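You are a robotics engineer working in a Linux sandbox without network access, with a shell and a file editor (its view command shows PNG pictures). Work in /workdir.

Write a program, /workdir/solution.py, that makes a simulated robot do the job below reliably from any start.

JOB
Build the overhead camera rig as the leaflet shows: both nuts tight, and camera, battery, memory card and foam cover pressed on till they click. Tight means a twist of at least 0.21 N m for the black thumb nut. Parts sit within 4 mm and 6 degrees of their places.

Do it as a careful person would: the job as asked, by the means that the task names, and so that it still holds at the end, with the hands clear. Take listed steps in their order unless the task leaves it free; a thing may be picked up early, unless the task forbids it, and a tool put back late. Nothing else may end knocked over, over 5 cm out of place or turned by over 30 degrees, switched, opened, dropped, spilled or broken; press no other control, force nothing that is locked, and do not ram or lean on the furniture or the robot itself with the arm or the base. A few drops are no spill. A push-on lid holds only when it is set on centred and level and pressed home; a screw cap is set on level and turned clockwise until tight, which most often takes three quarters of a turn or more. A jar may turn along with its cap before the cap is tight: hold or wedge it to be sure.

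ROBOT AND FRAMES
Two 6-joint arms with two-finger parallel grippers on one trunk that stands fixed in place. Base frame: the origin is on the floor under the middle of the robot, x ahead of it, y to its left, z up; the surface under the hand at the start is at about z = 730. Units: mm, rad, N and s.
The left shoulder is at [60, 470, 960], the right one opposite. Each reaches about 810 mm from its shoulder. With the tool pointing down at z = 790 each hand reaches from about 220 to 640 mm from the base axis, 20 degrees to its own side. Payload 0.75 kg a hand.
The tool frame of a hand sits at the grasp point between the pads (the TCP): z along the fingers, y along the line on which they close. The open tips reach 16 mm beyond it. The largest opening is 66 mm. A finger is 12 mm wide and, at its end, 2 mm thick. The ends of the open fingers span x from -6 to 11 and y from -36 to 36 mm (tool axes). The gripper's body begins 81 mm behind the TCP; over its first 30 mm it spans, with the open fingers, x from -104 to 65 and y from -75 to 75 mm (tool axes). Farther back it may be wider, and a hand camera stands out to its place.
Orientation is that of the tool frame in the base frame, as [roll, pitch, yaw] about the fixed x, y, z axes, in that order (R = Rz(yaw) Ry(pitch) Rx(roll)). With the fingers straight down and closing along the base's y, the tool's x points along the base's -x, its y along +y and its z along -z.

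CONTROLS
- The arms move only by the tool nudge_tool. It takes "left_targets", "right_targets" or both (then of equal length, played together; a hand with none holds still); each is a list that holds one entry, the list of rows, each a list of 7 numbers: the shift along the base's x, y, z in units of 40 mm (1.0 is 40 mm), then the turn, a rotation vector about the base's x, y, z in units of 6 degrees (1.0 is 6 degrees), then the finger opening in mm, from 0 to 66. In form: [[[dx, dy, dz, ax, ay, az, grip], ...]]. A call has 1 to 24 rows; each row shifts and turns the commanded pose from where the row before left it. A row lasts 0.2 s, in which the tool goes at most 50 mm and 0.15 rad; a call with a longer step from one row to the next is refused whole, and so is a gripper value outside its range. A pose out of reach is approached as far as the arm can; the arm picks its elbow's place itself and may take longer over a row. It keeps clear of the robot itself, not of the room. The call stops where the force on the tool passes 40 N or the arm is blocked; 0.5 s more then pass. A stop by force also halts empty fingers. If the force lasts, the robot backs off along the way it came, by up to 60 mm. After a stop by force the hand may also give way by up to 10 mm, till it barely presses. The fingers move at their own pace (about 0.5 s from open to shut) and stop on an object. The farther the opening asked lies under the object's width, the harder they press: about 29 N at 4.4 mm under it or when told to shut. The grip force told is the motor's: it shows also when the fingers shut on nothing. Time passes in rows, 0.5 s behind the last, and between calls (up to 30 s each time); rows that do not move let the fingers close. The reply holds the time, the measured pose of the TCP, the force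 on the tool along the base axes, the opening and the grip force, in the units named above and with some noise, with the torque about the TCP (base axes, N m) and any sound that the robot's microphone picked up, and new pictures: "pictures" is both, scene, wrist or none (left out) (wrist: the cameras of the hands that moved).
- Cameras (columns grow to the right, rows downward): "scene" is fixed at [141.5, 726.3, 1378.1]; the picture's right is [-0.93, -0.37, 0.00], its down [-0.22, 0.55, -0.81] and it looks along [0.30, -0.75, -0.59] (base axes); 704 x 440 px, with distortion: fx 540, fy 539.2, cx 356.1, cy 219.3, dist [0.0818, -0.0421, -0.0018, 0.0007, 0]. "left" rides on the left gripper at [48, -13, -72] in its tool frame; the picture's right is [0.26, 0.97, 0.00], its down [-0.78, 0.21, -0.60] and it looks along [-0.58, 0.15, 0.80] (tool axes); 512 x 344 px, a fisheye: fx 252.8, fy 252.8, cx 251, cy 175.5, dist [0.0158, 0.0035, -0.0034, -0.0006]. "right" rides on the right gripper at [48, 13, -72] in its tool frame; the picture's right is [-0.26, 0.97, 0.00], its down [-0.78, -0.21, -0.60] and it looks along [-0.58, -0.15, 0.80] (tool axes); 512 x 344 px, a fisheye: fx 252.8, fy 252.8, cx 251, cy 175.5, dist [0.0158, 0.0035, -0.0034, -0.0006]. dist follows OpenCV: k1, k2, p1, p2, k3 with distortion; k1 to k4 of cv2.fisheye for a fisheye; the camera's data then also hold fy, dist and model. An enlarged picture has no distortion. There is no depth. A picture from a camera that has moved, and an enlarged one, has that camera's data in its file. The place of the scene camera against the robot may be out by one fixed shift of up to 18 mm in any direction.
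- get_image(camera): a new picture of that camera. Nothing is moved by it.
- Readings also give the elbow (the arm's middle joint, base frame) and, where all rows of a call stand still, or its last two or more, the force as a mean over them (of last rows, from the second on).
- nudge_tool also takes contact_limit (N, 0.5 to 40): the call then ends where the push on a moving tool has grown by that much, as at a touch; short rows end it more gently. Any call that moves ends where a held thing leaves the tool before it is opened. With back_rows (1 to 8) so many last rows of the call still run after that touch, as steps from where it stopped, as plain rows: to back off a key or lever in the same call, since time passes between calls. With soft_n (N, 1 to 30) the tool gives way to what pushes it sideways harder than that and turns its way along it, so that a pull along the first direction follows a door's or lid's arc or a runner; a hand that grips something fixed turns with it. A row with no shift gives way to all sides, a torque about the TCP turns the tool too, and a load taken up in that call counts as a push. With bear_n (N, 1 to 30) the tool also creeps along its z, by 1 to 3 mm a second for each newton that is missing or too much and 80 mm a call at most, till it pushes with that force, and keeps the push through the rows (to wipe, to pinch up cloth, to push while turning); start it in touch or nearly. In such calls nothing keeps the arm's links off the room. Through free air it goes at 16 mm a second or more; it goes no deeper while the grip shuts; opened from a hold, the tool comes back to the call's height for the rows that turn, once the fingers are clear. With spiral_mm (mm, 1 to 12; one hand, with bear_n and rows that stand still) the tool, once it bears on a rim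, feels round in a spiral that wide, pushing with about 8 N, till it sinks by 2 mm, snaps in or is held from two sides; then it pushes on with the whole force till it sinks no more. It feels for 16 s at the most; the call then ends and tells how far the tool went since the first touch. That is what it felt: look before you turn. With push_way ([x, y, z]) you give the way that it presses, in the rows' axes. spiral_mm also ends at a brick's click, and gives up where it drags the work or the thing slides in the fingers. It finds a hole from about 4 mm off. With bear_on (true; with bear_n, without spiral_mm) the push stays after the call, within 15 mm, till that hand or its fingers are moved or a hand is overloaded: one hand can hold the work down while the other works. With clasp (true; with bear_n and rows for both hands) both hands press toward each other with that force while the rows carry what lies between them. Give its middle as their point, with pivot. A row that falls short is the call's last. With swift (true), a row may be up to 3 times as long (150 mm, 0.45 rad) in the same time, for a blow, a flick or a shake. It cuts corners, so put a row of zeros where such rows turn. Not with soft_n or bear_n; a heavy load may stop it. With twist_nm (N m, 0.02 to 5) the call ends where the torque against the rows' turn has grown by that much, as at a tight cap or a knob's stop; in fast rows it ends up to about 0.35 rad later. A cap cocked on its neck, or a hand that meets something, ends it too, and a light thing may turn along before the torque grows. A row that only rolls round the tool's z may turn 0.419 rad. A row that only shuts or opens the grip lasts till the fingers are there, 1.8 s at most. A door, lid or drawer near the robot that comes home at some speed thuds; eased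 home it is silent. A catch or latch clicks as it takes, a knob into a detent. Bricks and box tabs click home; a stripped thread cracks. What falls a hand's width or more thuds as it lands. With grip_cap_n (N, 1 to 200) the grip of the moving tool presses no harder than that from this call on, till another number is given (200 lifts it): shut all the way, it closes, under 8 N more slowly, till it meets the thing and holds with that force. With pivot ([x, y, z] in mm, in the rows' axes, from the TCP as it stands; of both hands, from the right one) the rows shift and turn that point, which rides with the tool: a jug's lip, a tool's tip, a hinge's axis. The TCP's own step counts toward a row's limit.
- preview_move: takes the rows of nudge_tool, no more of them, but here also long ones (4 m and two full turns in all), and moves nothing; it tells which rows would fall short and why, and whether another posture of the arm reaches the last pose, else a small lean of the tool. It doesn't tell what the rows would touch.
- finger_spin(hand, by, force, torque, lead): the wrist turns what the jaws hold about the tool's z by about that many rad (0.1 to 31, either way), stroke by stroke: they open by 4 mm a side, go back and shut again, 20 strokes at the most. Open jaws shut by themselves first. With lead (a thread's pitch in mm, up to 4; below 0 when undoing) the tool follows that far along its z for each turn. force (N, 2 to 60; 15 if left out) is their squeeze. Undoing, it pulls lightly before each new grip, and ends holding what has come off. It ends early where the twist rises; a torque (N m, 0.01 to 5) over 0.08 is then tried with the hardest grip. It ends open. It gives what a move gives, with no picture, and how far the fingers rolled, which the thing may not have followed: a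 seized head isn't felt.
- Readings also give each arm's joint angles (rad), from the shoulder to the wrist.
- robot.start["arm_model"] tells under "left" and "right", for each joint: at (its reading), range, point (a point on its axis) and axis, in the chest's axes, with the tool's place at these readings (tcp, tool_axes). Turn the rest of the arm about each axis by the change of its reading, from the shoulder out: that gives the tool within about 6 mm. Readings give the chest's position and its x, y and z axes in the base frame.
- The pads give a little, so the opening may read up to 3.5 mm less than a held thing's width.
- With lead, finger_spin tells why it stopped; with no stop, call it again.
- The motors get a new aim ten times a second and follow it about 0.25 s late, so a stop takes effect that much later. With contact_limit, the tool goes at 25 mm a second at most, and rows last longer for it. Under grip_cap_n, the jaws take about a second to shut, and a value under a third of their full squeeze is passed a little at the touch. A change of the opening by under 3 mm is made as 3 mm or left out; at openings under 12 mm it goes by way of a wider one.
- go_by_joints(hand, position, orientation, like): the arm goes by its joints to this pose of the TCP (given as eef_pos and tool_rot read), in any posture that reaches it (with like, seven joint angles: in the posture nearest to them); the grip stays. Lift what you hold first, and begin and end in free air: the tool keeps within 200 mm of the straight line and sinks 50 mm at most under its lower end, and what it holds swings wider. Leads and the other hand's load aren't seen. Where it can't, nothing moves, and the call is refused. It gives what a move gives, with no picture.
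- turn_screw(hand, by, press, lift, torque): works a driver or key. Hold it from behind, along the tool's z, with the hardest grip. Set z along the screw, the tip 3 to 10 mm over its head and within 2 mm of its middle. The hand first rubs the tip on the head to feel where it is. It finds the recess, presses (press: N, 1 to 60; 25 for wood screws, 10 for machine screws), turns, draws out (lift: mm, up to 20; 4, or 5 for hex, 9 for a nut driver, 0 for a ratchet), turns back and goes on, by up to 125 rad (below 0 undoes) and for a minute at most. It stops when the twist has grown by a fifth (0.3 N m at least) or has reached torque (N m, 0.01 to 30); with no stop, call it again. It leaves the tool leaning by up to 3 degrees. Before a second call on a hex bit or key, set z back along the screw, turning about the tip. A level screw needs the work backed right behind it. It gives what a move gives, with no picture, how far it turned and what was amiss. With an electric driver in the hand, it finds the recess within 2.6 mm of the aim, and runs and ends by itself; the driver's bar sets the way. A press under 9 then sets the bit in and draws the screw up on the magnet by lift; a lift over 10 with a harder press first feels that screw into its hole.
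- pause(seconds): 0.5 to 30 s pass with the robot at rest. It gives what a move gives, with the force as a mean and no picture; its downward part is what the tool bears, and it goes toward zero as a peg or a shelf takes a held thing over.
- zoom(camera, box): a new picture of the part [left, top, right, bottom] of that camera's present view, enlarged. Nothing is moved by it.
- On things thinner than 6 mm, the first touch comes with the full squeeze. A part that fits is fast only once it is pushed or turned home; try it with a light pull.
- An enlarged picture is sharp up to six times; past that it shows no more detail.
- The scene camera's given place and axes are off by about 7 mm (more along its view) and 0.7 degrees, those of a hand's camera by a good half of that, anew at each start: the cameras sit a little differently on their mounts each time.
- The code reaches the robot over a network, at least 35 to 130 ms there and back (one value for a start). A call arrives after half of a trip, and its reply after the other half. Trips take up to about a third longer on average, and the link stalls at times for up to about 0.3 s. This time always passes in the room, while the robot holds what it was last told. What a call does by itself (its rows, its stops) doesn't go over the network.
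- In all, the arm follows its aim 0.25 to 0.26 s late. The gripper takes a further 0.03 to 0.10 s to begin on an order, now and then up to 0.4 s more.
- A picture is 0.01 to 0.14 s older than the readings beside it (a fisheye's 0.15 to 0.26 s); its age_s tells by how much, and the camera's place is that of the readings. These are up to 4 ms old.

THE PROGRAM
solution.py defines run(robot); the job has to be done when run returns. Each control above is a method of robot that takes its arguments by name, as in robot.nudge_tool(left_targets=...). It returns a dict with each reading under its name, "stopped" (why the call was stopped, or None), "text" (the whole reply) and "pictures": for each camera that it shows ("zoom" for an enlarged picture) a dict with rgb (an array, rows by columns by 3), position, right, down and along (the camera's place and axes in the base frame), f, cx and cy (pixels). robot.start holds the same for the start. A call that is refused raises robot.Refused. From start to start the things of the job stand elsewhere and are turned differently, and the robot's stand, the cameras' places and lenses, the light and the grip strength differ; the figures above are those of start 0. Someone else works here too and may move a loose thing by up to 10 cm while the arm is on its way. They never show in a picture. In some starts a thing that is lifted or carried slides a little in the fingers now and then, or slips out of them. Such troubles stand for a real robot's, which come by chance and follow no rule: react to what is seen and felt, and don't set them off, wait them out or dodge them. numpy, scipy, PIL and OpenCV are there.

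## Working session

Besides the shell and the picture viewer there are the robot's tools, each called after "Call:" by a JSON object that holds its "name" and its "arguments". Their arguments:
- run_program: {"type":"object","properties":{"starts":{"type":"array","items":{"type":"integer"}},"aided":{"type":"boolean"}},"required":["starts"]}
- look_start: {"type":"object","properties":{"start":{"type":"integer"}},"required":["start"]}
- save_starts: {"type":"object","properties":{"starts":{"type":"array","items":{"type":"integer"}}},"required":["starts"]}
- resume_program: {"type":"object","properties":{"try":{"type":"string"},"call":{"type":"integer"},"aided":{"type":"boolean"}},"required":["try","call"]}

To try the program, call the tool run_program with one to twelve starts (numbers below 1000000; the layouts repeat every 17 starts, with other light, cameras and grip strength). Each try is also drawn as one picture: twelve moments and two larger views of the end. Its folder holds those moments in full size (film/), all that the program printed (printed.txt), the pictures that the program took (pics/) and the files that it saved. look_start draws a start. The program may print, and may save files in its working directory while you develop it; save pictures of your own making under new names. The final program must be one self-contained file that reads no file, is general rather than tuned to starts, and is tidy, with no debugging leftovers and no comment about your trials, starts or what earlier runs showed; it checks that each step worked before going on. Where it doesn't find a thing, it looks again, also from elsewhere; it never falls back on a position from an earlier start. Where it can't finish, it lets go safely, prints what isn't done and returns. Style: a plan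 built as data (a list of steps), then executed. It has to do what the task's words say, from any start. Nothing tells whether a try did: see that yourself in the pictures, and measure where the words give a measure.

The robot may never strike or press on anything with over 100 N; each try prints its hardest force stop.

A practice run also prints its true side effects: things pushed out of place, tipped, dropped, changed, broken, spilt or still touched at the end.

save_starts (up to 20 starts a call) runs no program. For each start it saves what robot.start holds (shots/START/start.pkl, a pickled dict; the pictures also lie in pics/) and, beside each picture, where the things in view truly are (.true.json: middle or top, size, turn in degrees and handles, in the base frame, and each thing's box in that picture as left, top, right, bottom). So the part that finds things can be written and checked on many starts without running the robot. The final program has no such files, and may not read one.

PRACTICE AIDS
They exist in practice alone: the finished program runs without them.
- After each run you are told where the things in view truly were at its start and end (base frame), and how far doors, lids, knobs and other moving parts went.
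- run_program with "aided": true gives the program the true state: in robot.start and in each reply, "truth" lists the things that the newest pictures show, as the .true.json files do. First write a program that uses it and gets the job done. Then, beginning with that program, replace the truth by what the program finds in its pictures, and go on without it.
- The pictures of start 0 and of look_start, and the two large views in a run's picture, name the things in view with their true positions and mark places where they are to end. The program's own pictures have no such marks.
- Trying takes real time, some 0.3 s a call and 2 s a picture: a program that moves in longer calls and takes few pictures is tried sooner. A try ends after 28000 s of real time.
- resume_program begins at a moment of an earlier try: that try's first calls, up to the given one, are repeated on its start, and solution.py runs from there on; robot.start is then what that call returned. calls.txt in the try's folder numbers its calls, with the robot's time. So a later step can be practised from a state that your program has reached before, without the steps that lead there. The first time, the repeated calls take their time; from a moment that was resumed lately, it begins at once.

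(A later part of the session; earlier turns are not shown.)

```bash
cd /workdir && cat src/j_find.py src/k_plan.py
```

```text
# ---------------------------------------------------------------- finding things

HALF_BOARD = BOARD.size[:2] / 2
BRIDGE_ON_BOARD = shift(-95, 0, 14)
SEARCHED = np.array([span(-200, 270, -520, 520, -12, 40)])
SURE_FIT = 0.55
# For the left hand, and mirrored for the right: a place on the board, the way to look at it, and from how far.
SURVEY = [((0, 0), (1, -0.5, -2), 380), ((40, 0), (0, -1, -1.5), 380), ((20, 100), (1, 0, -1), 400),
          ((-110, 200), (0, 0, -1), 330), ((20, 330), (0.5, 0, -1), 330)]
SEARCH_SPOTS = np.array([(x, y) for y in (380, -380, 190, -190, 0) for x in (-110, 80)], float)


def laid(kind, T):
    """A pose on the board's plane let down on the board, on the table or across the edge; and whether it is level."""
    centre, corners = carry(T, kind.shape.centre)[:2], carry(T, kind.blocks).reshape(-1, 3)
    i = np.argmax(np.abs(centre) - HALF_BOARD)
    outward = np.eye(3)[i] * np.sign(centre[i])
    beyond = corners[corners[:, 2] < corners[:, 2].min() + 2] @ outward - HALF_BOARD[i]
    over = abs(centre[i]) - HALF_BOARD[i]
    if over < 0:
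        return T, over < -8
    if beyond.min() > 0:
        return shift(z=TABLE_Z - BOARD_Z) @ T, beyond.min() > 4
    edge = pose(outward * HALF_BOARD[i])
    tip = rotation(np.cross((0, 0, 1), outward) * np.arcsin((BOARD_Z - TABLE_Z) / max(beyond.max(), 30)))
    return edge @ pose(R=tip) @ inv(edge) @ T, False


class Finder(Traveller):
    """Searches pictures for things whose places are not known."""

    def __init__(self, robot):
        super().__init__(robot)
        self.bridge, self.foot = [self.add(name, kind) for name, kind in LOOSE][:2]

    def lay(self, thing, T, mm):
        """Believe that the thing lies within so many mm of this pose on the board's plane."""
        T, level = laid(thing.kind, T)
        T = self.board.T @ T
        thing.put(None, T, (mm, mm, 0.4 if level else 5), (0.25, 0.25, mm) if level else (6, 6, mm),
                  axes=SAME, about=carry(T, thing.kind.shape.centre))

    def patches(self, hand, picture, thing):
        """How well each pixel has the thing's colour, and which pixels show the table where nothing known stands."""
        view = inv(hand.camera.T) @ self.board.T
        free = ~picture.cover(self.screen(picture, hand, thing), 3)
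        if self.surveyed:
            free &= picture.cover(carry(view, SEARCHED)) & ~picture.cover(carry(view, ROUND_BOARD[::2]))
        return picture.tint(thing.kind.colour) * free, free

    def guesses(self, hand, picture, thing, rests):
        """Poses on the board's plane at which the thing's outline fits a patch of its colour, the best first."""
        kind, view = thing.kind, inv(hand.camera.T) @ self.board.T
        eye, tint = inv(view), self.patches(hand, picture, thing)[0]

        def under(pixel, T):
            ray = eye[:3, :3] @ picture.rays(pixel)
            centre = carry(laid(kind, T)[0], kind.shape.centre)
            return shift(*(eye[:3, 3] + ray * (centre[2] - eye[2, 3]) / min(ray[2], -0.1) - centre)[:2]) @ T

        scale = picture.f * -eye[2, 2] / eye[2, 3]
        density = cv2.GaussianBlur(cv2.resize(tint, None, fx=0.25, fy=0.25, interpolation=cv2.INTER_AREA),
                                   (0, 0), max(scale * np.sort(kind.size)[1] / 13, 1))
        peaks = np.argwhere((density > 0.25) & (density >= cv2.dilate(density, np.ones((7, 7)))))
        peaks = peaks[np.argsort(-density[peaks[:, 0], peaks[:, 1]])[:5], ::-1] * 4.0 + 1.5
        found = []
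        for peak, rest in itertools.product(peaks, rests):
            period = 360 / len(kind.alike) if abs(rest[2, 2]) > 0.9 else 360
            count = int(period / 360 * 0.6 * scale * norm((rest[:3, :3] @ kind.size)[:2])) + 1
            for yaw in np.arange(count) * period / count:
                T = under(peak, under(peak, turn('z', yaw) @ rest))
                for score, seen in picture.slide(kind.shape, view @ laid(kind, T)[0], scale * (0.3 * kind.size.max() + 5), 1):
                    found.append((score, under(picture.project(carry(seen, kind.shape.centre)), T)))
        best = []
        for score, T in sorted(found, key=lambda guess: -guess[0]):
            if len(best) < 6 and score > 0.25 and all(norm(gap(T, other) * (1, 1, 1, 30, 30, 30)) > 12 for other in best):
                best.append(T)
        return best

    def judge(self, hand, picture, thing, guesses):
        """Fit the thing from each guess: how well edges and colour agree, the guess and the fit, the best first."""
        shape, (tint, free) = thing.kind.shape, self.patches(hand, picture, thing)
        judged = []
        for T, start in guesses:
            self.lay(thing, T, 6)
            prior = inv(hand.camera.T) @ thing.T
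            fit = picture.settle(shape, prior if start is None else start, prior, self.belief.spread(thing, hand.camera), 8)
            inner = picture.cover(carry(fit.T, shape.triangles))
            near, far = (cv2.dilate(inner.astype(np.uint8), None, iterations=n) > 0 for n in (3, 8))
            shown = (inner & free).sum() / (inner.sum() + 1) * picture.inside(picture.project(carry(fit.T, shape.points))).mean()
            if shown > 0.6:
                colour = tint[inner & free].mean() - tint[far & ~near].mean()
                judged.append((fit.score + 0.3 * (colour + shown - 1.7) - 0.04 * (T[2, 2] < 0.9), T, fit))
        return sorted(judged, key=lambda entry: -entry[0])

    def search(self, hand, picture, thing, tumbled):
        """Look for the thing all over a wide picture, and make sure of it in an enlarged one."""
        rests = thing.kind.rests if tumbled else thing.kind.rests[:1]
        judged = self.judge(hand, picture, thing, [(T, None) for T in self.guesses(hand, picture, thing, rests)])
        if not judged or judged[0][0] < SURE_FIT - 0.1:
            return False
        place = judged[0][2].T
        close = self.snap(hand, carry(hand.camera.T @ place, thing.kind.shape.corners))
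        judged = self.judge(hand, close, thing, [(T, fit.T) for worth, T, fit in judged[:4] if worth > judged[0][0] - 0.2])
        if not judged or judged[0][0] < SURE_FIT:
            return False
        self.lay(thing, judged[0][1], 60)
        self.accept(hand, thing, judged[0][2])
        thing.known, thing.sightings = True, thing.sightings + 1
        return True

    def lay_out_kit(self):
        """The bridge's props tell where the board is, and the board where to look for the racks."""
        T = upright(self.bridge.T) @ inv(BRIDGE_ON_BOARD)
        self.board.put(None, shift(z=BOARD_Z - T[2, 3]) @ T, (40, 40, 0.3), (0.1, 0.1, 4))
        self.board.known = self.surveyed = True
        for name, kind, place, contents in RACKS:
            rack = self.add(name, kind)
            rack.put(self.board, self.board.T @ place, (5, 5, 0.3), (0.2, 0.2, 2))
            rack.known = True
            for part_name, part_kind, slot in contents:
                part = self.add(part_name, part_kind)
                part.put(rack, rack.T @ slot, (0.6, 0.6, 0.5), (0.8, 0.8, 1.5))
                part.known = True

    def scan(self, hand, target, direction, distance, wanted=None, tumbled=False):
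        """Take a wide picture of a place: sight the known things in it, and search it for the others."""
        q = self.viewpoint(hand, target, distance, facing(direction))
        if q is None:
            return
        self.travel(hand, q)
        picture = self.snap(hand)
        for thing in self.things:
            if thing.known and not any(thing.rides_on(h) for h in self.hands):
                thing.sightings += bool(self.sight(hand, picture, thing))
        absent = set()
        for thing in self.things if wanted is None else wanted:
            if not (thing.known or thing.kind in absent) and (self.surveyed or thing is self.bridge):
                if not self.search(hand, picture, thing, tumbled or thing.kind is FOAM):
                    absent.add(thing.kind)
                elif not self.surveyed:
                    self.lay_out_kit()
                    self.sight(hand, picture, self.board)

    def survey(self):
        """Calibrate the arms on the big parts, and find everything else."""
        for hand in self.hands:
            self.set_grip(hand, 24, 3)
            self.check_mount(hand)
            hand.grip = WIDEST
        for k, ((x, y), (dx, dy, dz), distance) in enumerate(SURVEY):
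            for hand in self.hands:
                self.scan(hand, carry(self.board.T, (x, y * hand.sign, 0)), (dx, dy * hand.sign, dz), distance,
                          None if k > 1 else [self.bridge, self.foot])
        for thing in self.things:
            if thing.kind.colour == 'brown' and not thing.sightings:
                thing.known = False
        for thing in self.things:
            self.find(thing)

    def find(self, thing):
        """Search for a thing from ever other places, first round where it was last believed to be."""
        last = carry(inv(self.board.T), thing.centre)[:2] if thing.sightings else None
        for tumbled in (thing.sightings > 0, True, True):
            spots = sorted(SEARCH_SPOTS, key=lambda spot: 0 if last is None else norm(spot - last))
            for x, y in ([] if last is None else [np.clip(last, -HALF_BOARD, HALF_BOARD)] * 2) + spots:
                if thing.known:
                    return
                hand = self.left if y > 0 else self.right
                hand = self.other(hand) if hand.holds else hand
                direction = (*self.chance.uniform(-0.5, 0.5, 2) + (0.4, -0.3 * hand.sign), -1)
                self.scan(hand, carry(self.board.T, (x, y, 0)), direction, 300, tumbled=tumbled)
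        if not thing.known:
            raise Lost('the %s is nowhere to be seen' % thing.name)


# ---------------------------------------------------------------- choosing how to grip

APPROACH = 42.0
FINGER_ROOM = 8.0
REGRASP = 2.5

# A hand that holds a thing by a grasp. T is the thing's pose, turned to suit the grasp; q holds the
# postures at the stations, and before is the same hold where the thing was earlier.
Hold = namedtuple('Hold', 'cost hand grasp width T q before', defaults=[None] * 6)
NO_HOLD = Hold(np.inf)


def cheapest(holds):
    return min(holds, key=lambda hold: hold.cost, default=NO_HOLD)


def opening_for(width):
    return min(width + 2 * FINGER_ROOM, WIDEST)


def lift_for(thing):
    """How far the thing has to rise to come free."""
    return 25.0 if thing.parent is None else 40.0


def stations(tools, rise):
    """The tool's poses on the way up from a grasp, and last the one from which it comes in or to which it backs off."""
    heights = np.linspace(0, rise, int(rise / 30) + 2)
    return np.stack([shift(z=h) @ tools for h in heights] + [tools @ shift(z=-APPROACH / 2), tools @ shift(z=-APPROACH)], -3)


class Planner(Finder):
    """Chooses grasps that serve both where a thing lies and where it goes, with a regrasp between if need be."""

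    def grasps(self, hand, thing):
        """The holds, not yet placed anywhere, that leave the thing itself clear of the gripper."""
        kind = thing.kind
        holds = []
        for width in np.unique(kind.widths):
            k = np.flatnonzero(kind.widths == width)
            tool = np.concatenate([finger_blocks(width + 4), hand.body])
            room = np.min([clearance(spread_blocks(kind.grasps[k] @ shift(z=-back), tool), kind.blocks) for back in (0, 20, 40)], 0)
            holds += [Hold(kind.costs[i], hand, kind.grasps[i], width) for i in k[room > 1]]
        return holds

    def reach(self, hand, tools, rise):
        """The postures along the stations of each tool pose, for either bend of the wrist, and their strain."""
        qs = hand.angles(stations(tools, rise)).swapaxes(-2, -3)
        cost = strain(qs)
        cost = 0.5 * (cost.max(-1) + cost[..., 0])
        cost[np.abs(qs - qs[..., :1, :]).max((-1, -2)) > 1.3] = np.inf
        lowest = (tools[..., 2, :3] @ hand.body.reshape(-1, 3).T).min(-1) + tools[..., 2, 3]
        cost[lowest < TABLE_Z + 4] = np.inf
        return cost, qs

    def placed(self, holds, thing, T, rise, without=()):
        """Those of one hand's holds that work with the thing at the pose T, each at its best posture."""
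        if not holds:
            return []
        hand, poses = holds[0].hand, T @ thing.kind.alike
        cost, qs = self.reach(hand, poses @ np.array([hold.grasp for hold in holds])[:, None], rise)
        cost, qs = cost.reshape(len(holds), -1), qs.reshape(len(holds), -1, *qs.shape[-2:])
        widths, fixed = np.array([hold.width for hold in holds]), self.obstacles((thing, *without))
        best, choice = np.full(len(holds), np.inf), np.zeros(len(holds), int)
        for trial in np.argsort(cost, 1).T[:20]:
            pending = np.flatnonzero(cost[np.arange(len(holds)), trial] < best - 0.1)
            for width in np.unique(widths[pending]):
                k = pending[widths[pending] == width]
                blocks = hand.blocks_at(qs[k, trial[k]], opening_for(width))
                room = np.minimum(clearance(blocks[:, :8], fixed), clearance(blocks[:, 8:], fixed) / 2 - 1)
                room = room.reshape(len(k), -1).min(1)
                total = np.where(room > 1, cost[k, trial[k]] + 3 / np.maximum(room, 1) - 3 / 14, np.inf)
                choice[k] = np.where(total < best[k], trial[k], choice[k])
                best[k] = np.minimum(best[k], total)
        return [hold._replace(cost=hold.cost + best[i], T=poses[choice[i] // 2], q=qs[i, choice[i]], before=hold)
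                for i, hold in enumerate(holds) if np.isfinite(best[i])]

    def hopes(self, holds, thing, poses):
        """For each pose of the thing a lower bound of the cost of any of one hand's holds there."""
        if not holds:
            return np.full(len(poses), np.inf)
        alike = thing.kind.alike[::max(len(thing.kind.alike) // 8, 1)]
        tools = poses[:, None, None] @ alike[:, None] @ np.array([hold.grasp for hold in holds])
        return (strain(holds[0].hand.angles(tools)).min(-1) + [hold.cost for hold in holds]).min((1, 2))

    def spots(self, thing):
        """Upright poses on free parts of the board and of the foot's plate."""
        kind = thing.kind
        radius = norm(kind.size[:2]) / 2
        on_board = [self.board.T @ shift(x, y) for x in np.arange(-165 + radius, 150, 24) for y in np.arange(-216, 217, 36)]
        on_foot = [self.foot.T @ shift(x, y, 10) for x in (radius - 54, 0) for y in (-70, -35, 0, 35, 70)]
        places = np.array(on_board + on_foot)
        pad = np.array([block(2 * radius + 10, 2 * radius + 10, 3, 60)])
        places = places[clearance(spread_blocks(places, pad), self.obstacles([thing])) > 0]
        yaws = turn('z', np.arange(0, 360 / len(kind.alike), 30))
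        return (places[:, None] @ yaws @ shift(*-kind.shape.centre[:2])).reshape(-1, 4, 4)

    def meetings(self, thing):
        """Upright poses in the air over the board, where one hand may pass the thing to the other."""
        x = self.board.T[0, 3]
        places = np.array([shift(x + dx, y, z) for dx in (-110, -50) for y in (-70, 0, 70) for z in (820, 900, 1000)])
        yaws = turn('z', np.arange(0, 360 / len(thing.kind.alike), 22.5))
        poses = (places[:, None] @ yaws).reshape(-1, 4, 4)
        return poses[clearance(spread_blocks(poses, thing.kind.blocks), self.obstacles([thing])) > 25]

    def pairs(self, gives, takes):
        """The cheapest pair of holds by which two hands can have the thing at once."""
        points = {id(hold): (hold.T @ hold.grasp)[:3, 3] for hold in gives + takes}
        pairs = sorted((pair for pair in itertools.product(gives, takes) if norm(points[id(pair[0])] - points[id(pair[1])]) > 24),
                       key=lambda pair: pair[0].cost + pair[1].cost)
        best = (NO_HOLD, NO_HOLD)
        for give, take in pairs[:50]:
            if give.cost + take.cost + 0.6 < best[0].cost + best[1].cost:
                one, other = (hold.hand.blocks_at(hold.q[[0, -2, -1]], opening_for(hold.width)) for hold in (give, take))
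                room = min(clearance(one, other[0]).min(), clearance(other[1:], one[0]).min())
                cost = take.cost + 15 / max(room, 1)
                if room > 3 and give.cost + cost < best[0].cost + best[1].cost:
                    best = (give, take._replace(cost=cost))
        return best

    def regrasp(self, thing, firsts, lasts, bound, penalty):
        """The cheapest way, under the bound, from one of the first holds to one of the last:
        the hold that leaves the thing, the one that takes it again, and whether they meet in the air."""
        firsts, lasts = ({hand: sorted((h for h in holds if h.hand is hand), key=lambda hold: hold.cost)[:90]
                          for hand in self.hands} for holds in (firsts, lasts))
        best = (NO_HOLD, NO_HOLD, False)
        for in_air in (False, True) if thing.kind.stands else (True,):
            poses = self.meetings(thing) if in_air else self.spots(thing)
            extra = penalty + (2.0 if in_air and thing.kind.stands else 0.0)
            hope = {(i, hand): self.hopes(holds[hand], thing, poses) for i, holds in enumerate((firsts, lasts)) for hand in self.hands}
            ways = sorted(((hope[0, a][k] + hope[1, b][k] + extra, k, a.sign, b.sign) for k in range(len(poses))
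                           for a in self.hands for b in self.hands if a is not b or not in_air))
            for tried, (least, k, *signs) in enumerate(ways[:60]):
                if least >= bound - 0.03 * tried or (tried >= 12 and best[0].cost < np.inf):
                    break
                a, b = (self.hands[sign < 0] for sign in signs)
                takes = self.placed(lasts[b], thing, poses[k], 25)
                gives = self.placed(firsts[a], thing, poses[k], 25) if takes else []
                give, take = self.pairs(gives, takes) if in_air else (cheapest(gives), cheapest(takes))
                if give.cost + take.cost + extra < bound:
                    bound, best = give.cost + take.cost + extra, (give, take, in_air)
        return bound, best

    def plan(self, thing, seat, rise, penalty):
        """The cost of bringing the thing to the seat, and the next thing to do for it: 'pick', 'insert' or
        'set down' with a hold, or 'pass' with two."""
        holder = thing.parent if thing.parent in self.hands else None
        grasps = {hand: self.grasps(hand, thing) for hand in self.hands}
        if holder:
            firsts = [Hold(0.0, holder, inv(thing.local), holder.held_width)]
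        else:
            firsts = [hold for hand in self.hands for hold in self.placed(grasps[hand], thing, thing.T, lift_for(thing))]
        direct = cheapest(hold for hand in self.hands
                          for hold in self.placed([first for first in firsts if first.hand is hand], thing, seat, rise))
        cost, give = direct.cost, NO_HOLD
        if cost > penalty + 1:
            lasts = [hold for hand in self.hands for hold in self.placed(grasps[hand], thing, seat, rise)]
            cost, (give, take, in_air) = self.regrasp(thing, firsts, lasts, cost, penalty)
        if np.isinf(cost):
            return cost, None, ()
        if not holder:
            return cost, 'pick', [(direct if give is NO_HOLD else give).before]
        if give is NO_HOLD:
            return cost, 'insert', [direct]
        return (cost, 'pass', [give, take]) if in_air else (cost, 'set down', [give])
```

```bash
cd /workdir && cat src/m_skill.py src/n_fit.py src/y_steps.py src/z_run.py; cat x/hook.py; cat build.py
```

```text
# ---------------------------------------------------------------- taking and leaving things

def miss(T, goal, point):
    """How far a point that rides on T is from where it would be at the goal, and the turn between them in degrees."""
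    return carry(goal @ inv(T), point) - point, np.degrees(gap(T, goal)[3:])


def around(point, size):
    return point + block(2 * size, 2 * size, -size, size)


class Handler(Planner):
    """Picks things up, passes them from hand to hand and sets them down."""

    def lose(self, thing):
        thing.put(None, thing.T, 30, 20)
        thing.known = False

    def inspect(self, hand, thing):
        """Look at a loose thing close by; if it is not there, it counts as lost."""
        seen = self.look(hand, [thing])[0]
        if seen is False:
            thing.doubt(4, 4, about=thing.centre)
            seen = self.look(hand, [thing])[0]
        if seen is False:
            if thing.parent not in self.hands:
                self.lose(thing)
            raise Trouble('the %s is not where it was' % thing.name)

    def check_hold(self, hand):
        """Make sure that the thing is still in the fingers, and find how it sits there."""
        thing = hand.holds
        if hand.opening < max(hand.held_width - 7, 0.3 * hand.held_width):
            raise Trouble('the %s has slipped out' % thing.name)
        for mm, degrees in ((1, 1.5), (5, 9)):
            thing.doubt((mm, 0.2, mm), (degrees / 3, degrees, degrees / 3), hand.T, hand.T[:3, 3])
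            if self.look(hand, [thing])[0] is not False:
                return
        raise Trouble('the %s does not show in the fingers' % thing.name)

    def approach(self, hold, thing):
        """Bring the open fingers round the thing, by sight."""
        hand, planned = hold.hand, hold.T @ hold.grasp
        grasp = inv(thing.T) @ planned
        hand.grip = opening_for(hold.width)
        self.travel(hand, hold.q[-1])
        self.inspect(hand, thing)
        if norm(gap(planned, thing.T @ grasp) * (1, 1, 1, 50, 50, 50)) > 9:
            raise Trouble('the %s lies otherwise than it seemed to' % thing.name)
        hand.way_out = [planned @ shift(z=-APPROACH)]
        self.glide({hand: thing.T @ grasp @ shift(z=-26)})
        self.inspect(hand, thing)
        for _ in range(3):
            self.glide({hand: thing.T @ grasp}, 9, 1)
            off = norm(gap(hand.T, thing.T @ grasp)[:3])
            if off < 1.5:
                return
            if off > 7:
                break
        raise Trouble('the fingers do not get round the %s' % thing.name)

    def shut(self, hand, thing, width):
        self.set_grip(hand, max(width - thing.kind.squeeze, 0), 4)
        if not max(width - 7, 0.3 * width) < hand.opening < width + 3:
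            hand.grip = opening_for(width)
            thing.doubt(3, 4, about=thing.centre)
            raise Trouble('the fingers did not shut on the %s' % thing.name)

    def take_over(self, hand, thing, width):
        aside = hand.T[:3, 1] @ (hand.T[:3, 3] - carry(thing.T, hand.grip_point))
        thing.put(hand, pose(aside * hand.T[:3, 1]) @ thing.T, (1.2, 0.7, 1.2), (1.5, 2.5, 2), hand.T, hand.T[:3, 3])
        hand.holds, hand.held_width = thing, width

    def pick(self, thing, hold):
        hand, rise = hold.hand, lift_for(thing)
        hand.grip_point = carry(inv(thing.T) @ hold.T, hold.grasp[:3, 3])
        self.approach(hold, thing)
        self.shut(hand, thing, hold.width)
        if thing.parent is not None:
            thing.parent.doubt((1.5, 1.5, 0), (0, 0, 1))
        self.take_over(hand, thing, hold.width)
        hand.way_out = [shift(z=rise) @ hand.T]
        self.back_out(hand, 8)
        self.check_hold(hand)

    def back_out(self, hand, pace=12.0):
        """Leave a tight place by the way that was noted on going in."""
        while hand.way_out:
            self.glide({hand: hand.way_out.pop(0)}, pace)

    def release(self, hand):
        hand.holds = None
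        self.set_grip(hand, opening_for(hand.held_width), 3)
        hand.way_out = [hand.T @ shift(z=-APPROACH)]
        self.back_out(hand)

    def hand_over(self, thing, give, take):
        self.travel(give.hand, give.q[0])
        self.check_hold(give.hand)
        T = thing.T @ inv(give.T) @ take.T
        take = take._replace(T=T, q=[nearest(take.hand.angles(T @ take.grasp @ shift(z=-APPROACH)), take.q[-1])])
        take.hand.grip_point = carry(inv(thing.T) @ T, take.grasp[:3, 3])
        self.approach(take, thing)
        self.shut(take.hand, thing, take.width)
        take.hand.way_out = []
        self.take_over(take.hand, thing, take.width)
        self.release(give.hand)
        self.check_hold(take.hand)

    def set_down(self, thing, hold):
        hand = hold.hand
        self.travel(hand, hold.q[-3])
        self.check_hold(hand)
        goal = hold.T @ inv(thing.local)
        hand.way_out = [shift(z=25) @ goal]
        self.glide({hand: shift(z=6) @ goal})
        self.glide({hand: shift(z=-1.5) @ goal}, 4, 1)
        thing.put(None, shift(z=hold.T[2, 3] - thing.T[2, 3]) @ upright(thing.T), (1.5, 1.5, 0.4), (0.3, 0.3, 2))
        self.release(hand)
        self.inspect(hand, thing)

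    def recover(self):
        """After a trouble: note what has left the fingers, and get the hands into free air."""
        for hand in self.hands:
            if hand.holds and hand.opening < max(hand.held_width - 7, 0.3 * hand.held_width):
                self.lose(hand.holds)
                hand.holds, hand.grip = None, opening_for(hand.held_width)
            if not hand.holds and hand.opening < hand.grip - 3:
                self.set_grip(hand, hand.grip, 3)
            self.back_out(hand)


# ---------------------------------------------------------------- putting parts in

HOVER = 12.0
BEST_PLACE = (495, -45)


class Seat:
    """Where a held part is to go: a pose on its base, reached along the base's upright axis."""

    def __init__(self, step, base, thing, hold):
        self.step, self.base, self.thing, self.hand = step, base, thing, hold.hand
        self.local = shift(z=-step.short) @ inv(base.T) @ hold.T

    def pose(self, height=0.0):
        return self.base.T @ shift(z=height) @ self.local

    def tool(self, height):
        return self.pose(height) @ inv(self.thing.local)

    @property
    def height(self):
        return (inv(self.pose()) @ self.thing.T)[2, 3]

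    @property
    def mouth(self):
        """Where the part first meets its base."""
        return self.pose(self.step.depth)[:3, 3]

    def error(self):
        """How far the part's foot is off the axis, and how far it is turned, in degrees."""
        off = inv(self.pose()) @ self.thing.T
        return norm(off[:2, 3]), lean_of(off) if self.thing.kind.round else np.degrees(norm(rotvec(off)))


class Fitter(Handler):
    """Lines parts up by sight and slides them home by feel."""

    def __init__(self, robot):
        super().__init__(robot)
        self.built, self.last = {}, None

    def post_watch(self, seat, hold):
        """Bring the free hand's camera to see the mouth from across the holding hand's view."""
        hand, eye = seat.hand, self.other(seat.hand)
        view = unit((seat.mouth - hand.camera.T[:3, 3]) * (1, 1, 0))
        path = hand.blocks_at(hold.q, WIDEST).reshape(-1, 8, 3)
        q = self.viewpoint(eye, seat.mouth + (0, 0, 4), 170, lambda cameras: 1.5 * np.abs(cameras[:, :3, 2] @ view)
                           + 2 * np.abs(cameras[:, 2, 2] + 0.35), (seat.thing, seat.base), path)
        if q is None:
            return self.park(eye)
        eye.grip = WIDEST
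        self.travel(eye, q)
        return eye

    def watch(self, seat, eye):
        """Sight the part and its base from both hands."""
        rig = [seat.base] + [t for t in self.things if t.built and t is not seat.base and norm(t.centre - seat.mouth) < 130]
        seen = []
        for hand in filter(None, (seat.hand, eye)):
            points = np.r_[around(seat.mouth, 32), around(seat.hand.T[:3, 3], 22)]
            seen.append(self.look(hand, [seat.thing] + rig, points)[:2])
        if not all(True in results for results in zip(*seen)):
            raise Trouble('the %s and its place do not both show' % seat.thing.name)

    def line_up(self, seat, eye):
        """Hold the part square over the mouth, a little above it."""
        depth = seat.step.depth
        for height in (7, 5, 3.5, 6, 3.5, 6, 3.5):
            self.glide({seat.hand: seat.tool(depth + height)}, 6, 1)
            self.watch(seat, eye)
            mm, degrees = seat.error()
            if height < 6 and mm < 0.7 and degrees < 0.8:
                return

    def slide_in(self, seat):
        """Lower the part, by small steps at the mouth; True if it gets as low as it is to be held."""
        hand, step = seat.hand, seat.step
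        bias, q, height = hand.lag(), hand.q, seat.height
        low = step.short - (0 if step.short else 2)
        while height > low:
            height = max(height - (4 if height > step.depth - 10 else 22), low)
            q = self.lead(hand, q, seat.tool(height), bias)
            if seat.height > height + 4.5:
                return False
        return True

    def insert(self, step, thing, hold):
        hand = hold.hand
        seat = Seat(step, self.built[step.base], thing, hold)
        self.travel(hand, hold.q[-3])
        self.check_hold(hand)
        eye = self.post_watch(seat, hold)
        self.watch(seat, eye)
        for _ in range(4):
            self.line_up(seat, eye)
            hand.way_out = [seat.tool(step.depth + HOVER)]
            done = self.slide_in(seat)
            self.unsettle(seat.base)
            if done:
                break
            self.back_out(hand)
            self.check_hold(hand)
            self.watch(seat, eye)
        else:
            raise Trouble('the %s does not go in' % thing.name)
        thing.put(seat.base, seat.pose(), (0.5, 0.5, 4), 1.5)
        thing.name, thing.built = step.name, True
        self.built[step.name] = thing
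        self.release(hand)
        for looker in filter(None, (hand, eye)):
            self.look(looker, [thing, seat.base])

    def unsettle(self, base):
        """A touch may have shifted the base in its own seat, and the foot on the board."""
        self.foot.doubt((1, 1, 0), (0, 0, 0.4))
        if base is not self.foot:
            base.doubt((0.3, 0.3, 0), (0.4, 0.4, 0.8))

    def mount(self, step):
        """Bring a part of the step's kind to its place, regrasping it as often as it takes."""
        for moves in range(8):
            spare = [t for t in self.things if t.kind is step.kind and not t.built]
            held = [t for t in spare if t.parent in self.hands]
            for thing in spare:
                self.find(thing)
            seat = shift(z=step.short) @ self.built[step.base].T @ step.place
            best = (np.inf,)
            for thing in held or sorted(spare, key=lambda t: (t is not self.last, -t.centre[1])):
                best = min(best, (*self.plan(thing, seat, step.depth + HOVER - step.short, REGRASP + moves), thing),
                           key=lambda plan: plan[0])
                if best[0] < 9:
                    break
            if np.isinf(best[0]):
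                raise Trouble('no way is seen to bring the %s to its place' % step.name)
            _, action, holds, self.last = best
            if action == 'insert':
                return self.insert(step, self.last, *holds)
            {'pick': self.pick, 'pass': self.hand_over, 'set down': self.set_down}[action](self.last, *holds)

    def draw_foot(self):
        """Draw the foot, by both its sockets, some way toward the place that the arms reach best."""
        foot = self.foot
        if abs(yaw_of(foot.T)) > 90:
            foot.put(None, foot.T @ turn('z', 180), (2, 2, 0.4), (0.2, 0.2, 0.5))
        self.built['foot'], foot.built = foot, True
        shifts = np.array([shift(-r * np.cos(a), -r * np.sin(a)) for r in (20, 30, 40) for a in np.radians([0, 15, 30, 45])])
        room = clearance(spread_blocks(shifts @ foot.T, FOOT.blocks + (0, 0, 2)), self.obstacles([foot, self.board]))
        gain = norm(foot.T[:2, 3] - BEST_PLACE) - norm((shifts @ foot.T)[:, :2, 3] - BEST_PLACE, 1) - 99 * (room < 8)
        if gain.max() < 15:
            return
        move, holds = shifts[gain.argmax()], []
        for hand in self.hands:
            own = [hold for hold in self.placed(self.grasps(hand, foot), foot, foot.T, 0)
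                   if (inv(foot.T) @ hold.T @ hold.grasp)[1, 3] * hand.sign > 0]
            holds.append(cheapest(self.placed(own, foot, move @ foot.T, 0)).before)
        if None in holds:
            return
        for hold in holds:
            self.approach(hold, foot)
        for hold in holds:
            self.shut(hold.hand, foot, hold.width)
        starts = [hand.T for hand in self.hands]
        self.glide({hand: shift(z=2) @ move @ hand.T for hand in self.hands}, 5, 1)
        went = np.mean([hand.T[:2, 3] - T[:2, 3] for hand, T in zip(self.hands, starts)], 0)
        foot.local = shift(*went) @ foot.local
        foot.doubt((3, 3, 0), (0, 0, 1))
        for hand in self.hands:
            hand.held_width = 36
            self.release(hand)
        for hand in self.hands:
            self.look(hand, [foot])


# ---------------------------------------------------------------- the plan

# A part, what it goes on and where it sits there, how far it slides in, and how it is made fast.
Step = namedtuple('Step', 'name kind base place depth finish short', defaults=('rest', 0.0))

BOTH = (('left', 1), ('right', -1))
PLAN = [
    *[Step(side + ' post', POST, 'foot', shift(0, s * POST_Y, 10), 45) for side, s in BOTH],
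    *[Step(side + ' sleeve', SLEEVE, side + ' post', shift(z=45), 169, short=4) for side, s in BOTH],
    *[Step(side + ' light panel', PANEL, side + ' post', shift(z=81) @ turn('z', -90 * s), 133, short=4) for side, s in BOTH],
    *[Step(side + ' diffuser', DIFFUSER, side + ' light panel', shift(40.3, 0, 3), 47, short=12) for side, s in BOTH],
    Step('bridge', BRIDGE, 'foot', shift(z=195), 29),
    *[Step(side + ' nut', NUT, side + ' post', shift(z=193), 21, 'screw') for side, s in BOTH],
    Step('lens', LENS, 'bridge', shift(z=7.9 - 46.6), 50, short=7),
    Step('camera', CAMERA, 'lens', shift(z=54), 8, 'click'),
    Step('memory card', CARD, 'camera', shift(0, CARD_Y, 16), 26, 'click', 8),
    Step('battery', BATTERY, 'camera', shift(0, BATTERY_Y, 12), 30, 'click', 8),
    Step('microphone', MIC, 'bridge', shift(0, MIC_Y, 8), 18),
    Step('foam cover', FOAM, 'microphone', shift(z=48), 28, 'click'),
]


def carry_out(rig, action, *arguments):
    """Do one step, and after a trouble try it again from a fresh look."""
    for _ in range(6):
        try:
            rig.recover()
            return action(*arguments)
        except Trouble as trouble:
            print('trouble:', trouble)
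    raise Lost('gave up after repeated trouble')


def run(robot):
    rig = Fitter(robot)
    carry_out(rig, rig.survey)
    carry_out(rig, rig.draw_foot)
    for step in PLAN:
        carry_out(rig, rig.mount, step)
# dev harness: logging, overlays, state saving / resuming
import pickle, io, os, time, json, traceback, functools
np.set_printoptions(precision=2, suppress=True, linewidth=220)
OPT = json.load(open('/workdir/opt.json'))
_log = open('log.txt', 'w', buffering=1)
class D: calls = 0; shots = 0; t = 0.0; last = None; drawn = None; rows = []
def say(*a): print('%6.1f #%d' % (D.t, D.calls), *a, file=_log)
def r1(v): return np.round(np.asarray(v, float), 1)
class Link:
    def __init__(s, robot): s.robot, s.Refused, s.start = robot, robot.Refused, robot.start
    def __getattr__(s, n):
        def f(**k):
            r = getattr(s.robot, n)(**k); D.calls += 1
            if 'time' in r:
                D.t = r['time']; D.last = r
                odd = [l for l in r['text'].splitlines() if not l.startswith(('time', 'left', 'right', 'chest'))]
                if odd or r['stopped']: say('  REPLY', r['stopped'], odd)
                D.rows.append((D.calls, n, k, {a: b for a, b in r.items() if a not in ('text', 'pictures')}))
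            return r
        return f
def flush_picture():
    if D.drawn is not None and D.drawn[1]:
        pic, items, name = D.drawn; im = np.ascontiguousarray((255 * (pic.rgb[..., ::-1] / 255.) ** 0.75).astype(np.uint8))
        for pts, ok in items:
            for u, v in pic.project(pts).round().astype(int):
                if 0 <= u < 512 and 0 <= v < 512: im[v, u] = (0, 255, 0) if ok else (255, 0, 255)
        os.makedirs('o', exist_ok=True); cv2.imwrite('o/%s.jpg' % name, cv2.rotate(im, cv2.ROTATE_180), [1, 92])
    D.drawn = None
_snap, _sight, _fit = Watcher.snap, Watcher.sight, Picture.fit
def snap(self, hand, *a, **k):
    flush_picture(); p = _snap(self, hand, *a, **k); D.drawn = (p, [], '%04d%s' % (D.calls, hand.side[0])); p.call = D.calls
    D.rows.append((D.calls, 'view', hand.side, {t.name + str(i): inv(hand.camera.T) @ t.T for i, t in enumerate(self.things) if t.known}))
    return p
def fit(self, *a, **k): D.fit = _fit(self, *a, **k); return D.fit
def sight(self, hand, picture, thing):
    before = inv(hand.camera.T) @ thing.T; D.fit = None; r = _sight(self, hand, picture, thing)
    if D.fit is not None:
        g = gap(before, inv(hand.camera.T) @ thing.T if r else D.fit.T)
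        if D.drawn and len(D.fit.points): D.drawn[1].append((D.fit.points, r))
        picture.notes = getattr(picture, 'notes', []) + ['%s%s %.2f (%.1f,%.1f)' % ('' if r else '!', thing.name, D.fit.score, norm(g[:3]), np.degrees(norm(g[3:])))]
    return r
Watcher.snap, Watcher.sight, Picture.fit = snap, sight, fit
def traced(cls, name, before=None, after=None):
    f = getattr(cls, name)
    @functools.wraps(f)
    def g(self, *a, **k):
        if before: say(before(self, *a, **k))
        r = f(self, *a, **k)
        if after: say(after(self, r, *a, **k))
        return r
    setattr(cls, name, g)
def tilt(g): return int(round(np.degrees(np.arccos(np.clip(-g[2, 2], -1, 1))) * np.sign(-g[2, 0] + 1e-9)))
def hs(h): return '%s tilt %d at %s w%d cost %.1f' % (h.hand.side, tilt(h.grasp), r1(h.grasp[:3, 3]), h.width, h.cost)
def notes(self, r, hand, *a, **k): return '    look %s ' % hand.side[0] + '; '.join(getattr(D.drawn[0], 'notes', []))
traced(Watcher, 'look', after=notes)
traced(Finder, 'scan', after=lambda s, r, hand, *a, **k: '  scan %s missing %s' % (hand.side, [t.name for t in s.things if not t.known]))
for n in ('pick', 'set_down', 'hand_over'): traced(Handler, n, before=lambda s, t, *h, n=n: '  %s %s at %s: %s' % (n, t.name, r1(t.T[:3, 3]), ' -> '.join(map(hs, h))))
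traced(Fitter, 'insert', before=lambda s, st, t, h: '  insert %s' % hs(h), after=lambda s, r, st, t, h: '  placed: off %s' % r1(gap(st.place, t.local) * [1, 1, 1, 57, 57, 57]))
traced(Handler, 'shut', after=lambda s, r, h, t, w: '    shut %.1f (w %d) force %.1f' % (h.opening, w, D.last[h.side + '_grip_force']))
traced(Robot, 'glide', after=lambda s, r, goals, *a: '    glide ' + ' '.join('%s err %s F %s' % (h.side[0], r1(gap(g, h.T) * [1, 1, 1, 57, 57, 57]), r1(h.force)) for h, g in goals.items()))
traced(Robot, 'lead', after=lambda s, r, h, q, g, *a: '    lead z %.1f err %s F %s M %s' % (g[2, 3], r1(gap(g, h.T) * [1, 1, 1, 57, 57, 57]), r1(h.force), h.moment))
traced(Fitter, 'watch', after=lambda s, r, seat, eye: '   watch h %.1f error %s' % (seat.height - seat.step.depth, np.round(seat.error(), 2)))
NAMES = {id(v): k for k, v in list(globals().items()) if isinstance(v, (Kind, type)) and k[0].isupper()}
class Saver(pickle.Pickler):
    def persistent_id(s, o):
        if isinstance(o, Link): return 'link'
        if isinstance(o, Kind): return NAMES[id(o)]
    def reducer_override(s, o):
        if isinstance(o, type) and id(o) in NAMES and o.__module__ == Kind.__module__: return eval, (NAMES[id(o)],)
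        return NotImplemented
def save(rig, k):
    os.makedirs('state', exist_ok=True); Saver(open('state/%02d.pkl' % k, 'wb')).dump((rig, k, D.calls, D.t))
    pickle.dump(D.rows, open('rows.pkl', 'wb'))
def restore(path, link):
    class U(pickle.Unpickler):
        def persistent_load(s, p): return link if p == 'link' else globals()[p]
        def find_class(s, m, n): return (lambda name: globals()[name]) if n == 'eval' else super().find_class(m, n)
    return U(open(path, 'rb')).load()
_print = print
def print(*a, **k):
    _print(*a, **k)
    if 'file' not in k: say('PRINT', *a)
def run(robot):
    link = Link(robot); first = -2
    if robot.start['time'] > 0:
        rig, first, D.calls, D.t = restore('/workdir/' + OPT['resume'], link)
    else: rig = Fitter(link)
    try:
        for k in range(first, OPT.get('until', len(PLAN))):
            save(rig, k + 2); say('STEP', k + 2, PLAN[k].name if k >= 0 else ('survey', 'foot')[k], 'cpu %.0f' % time.process_time())
            if k in OPT.get('skip', []): continue
            carry_out(rig, *([rig.survey], [rig.draw_foot])[k] if k < 0 else (rig.mount, PLAN[k]))
        save(rig, k + 3); say('END', k + 3)
        if 'extra' in globals(): extra(rig)
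    except Exception:
        say(traceback.format_exc()); _print(traceback.format_exc()[-700:])
    flush_picture(); pickle.dump(D.rows, open('rows.pkl', 'wb'))
    for t in rig.things: say('  belief', t.name, t.known, r1(t.centre), round(yaw_of(t.T), 1), round(lean_of(t.T), 1))
"""./py build.py [extra files...]: solution.py = src/*.py + extras"""
import glob,sys
open('solution.py','w').write(''.join(open(f).read() for f in sorted(glob.glob('src/*.py')))+''.join('\n\n'+open(f).read() for f in sys.argv[1:]))
compile(open('solution.py').read(),'solution.py','exec')
```

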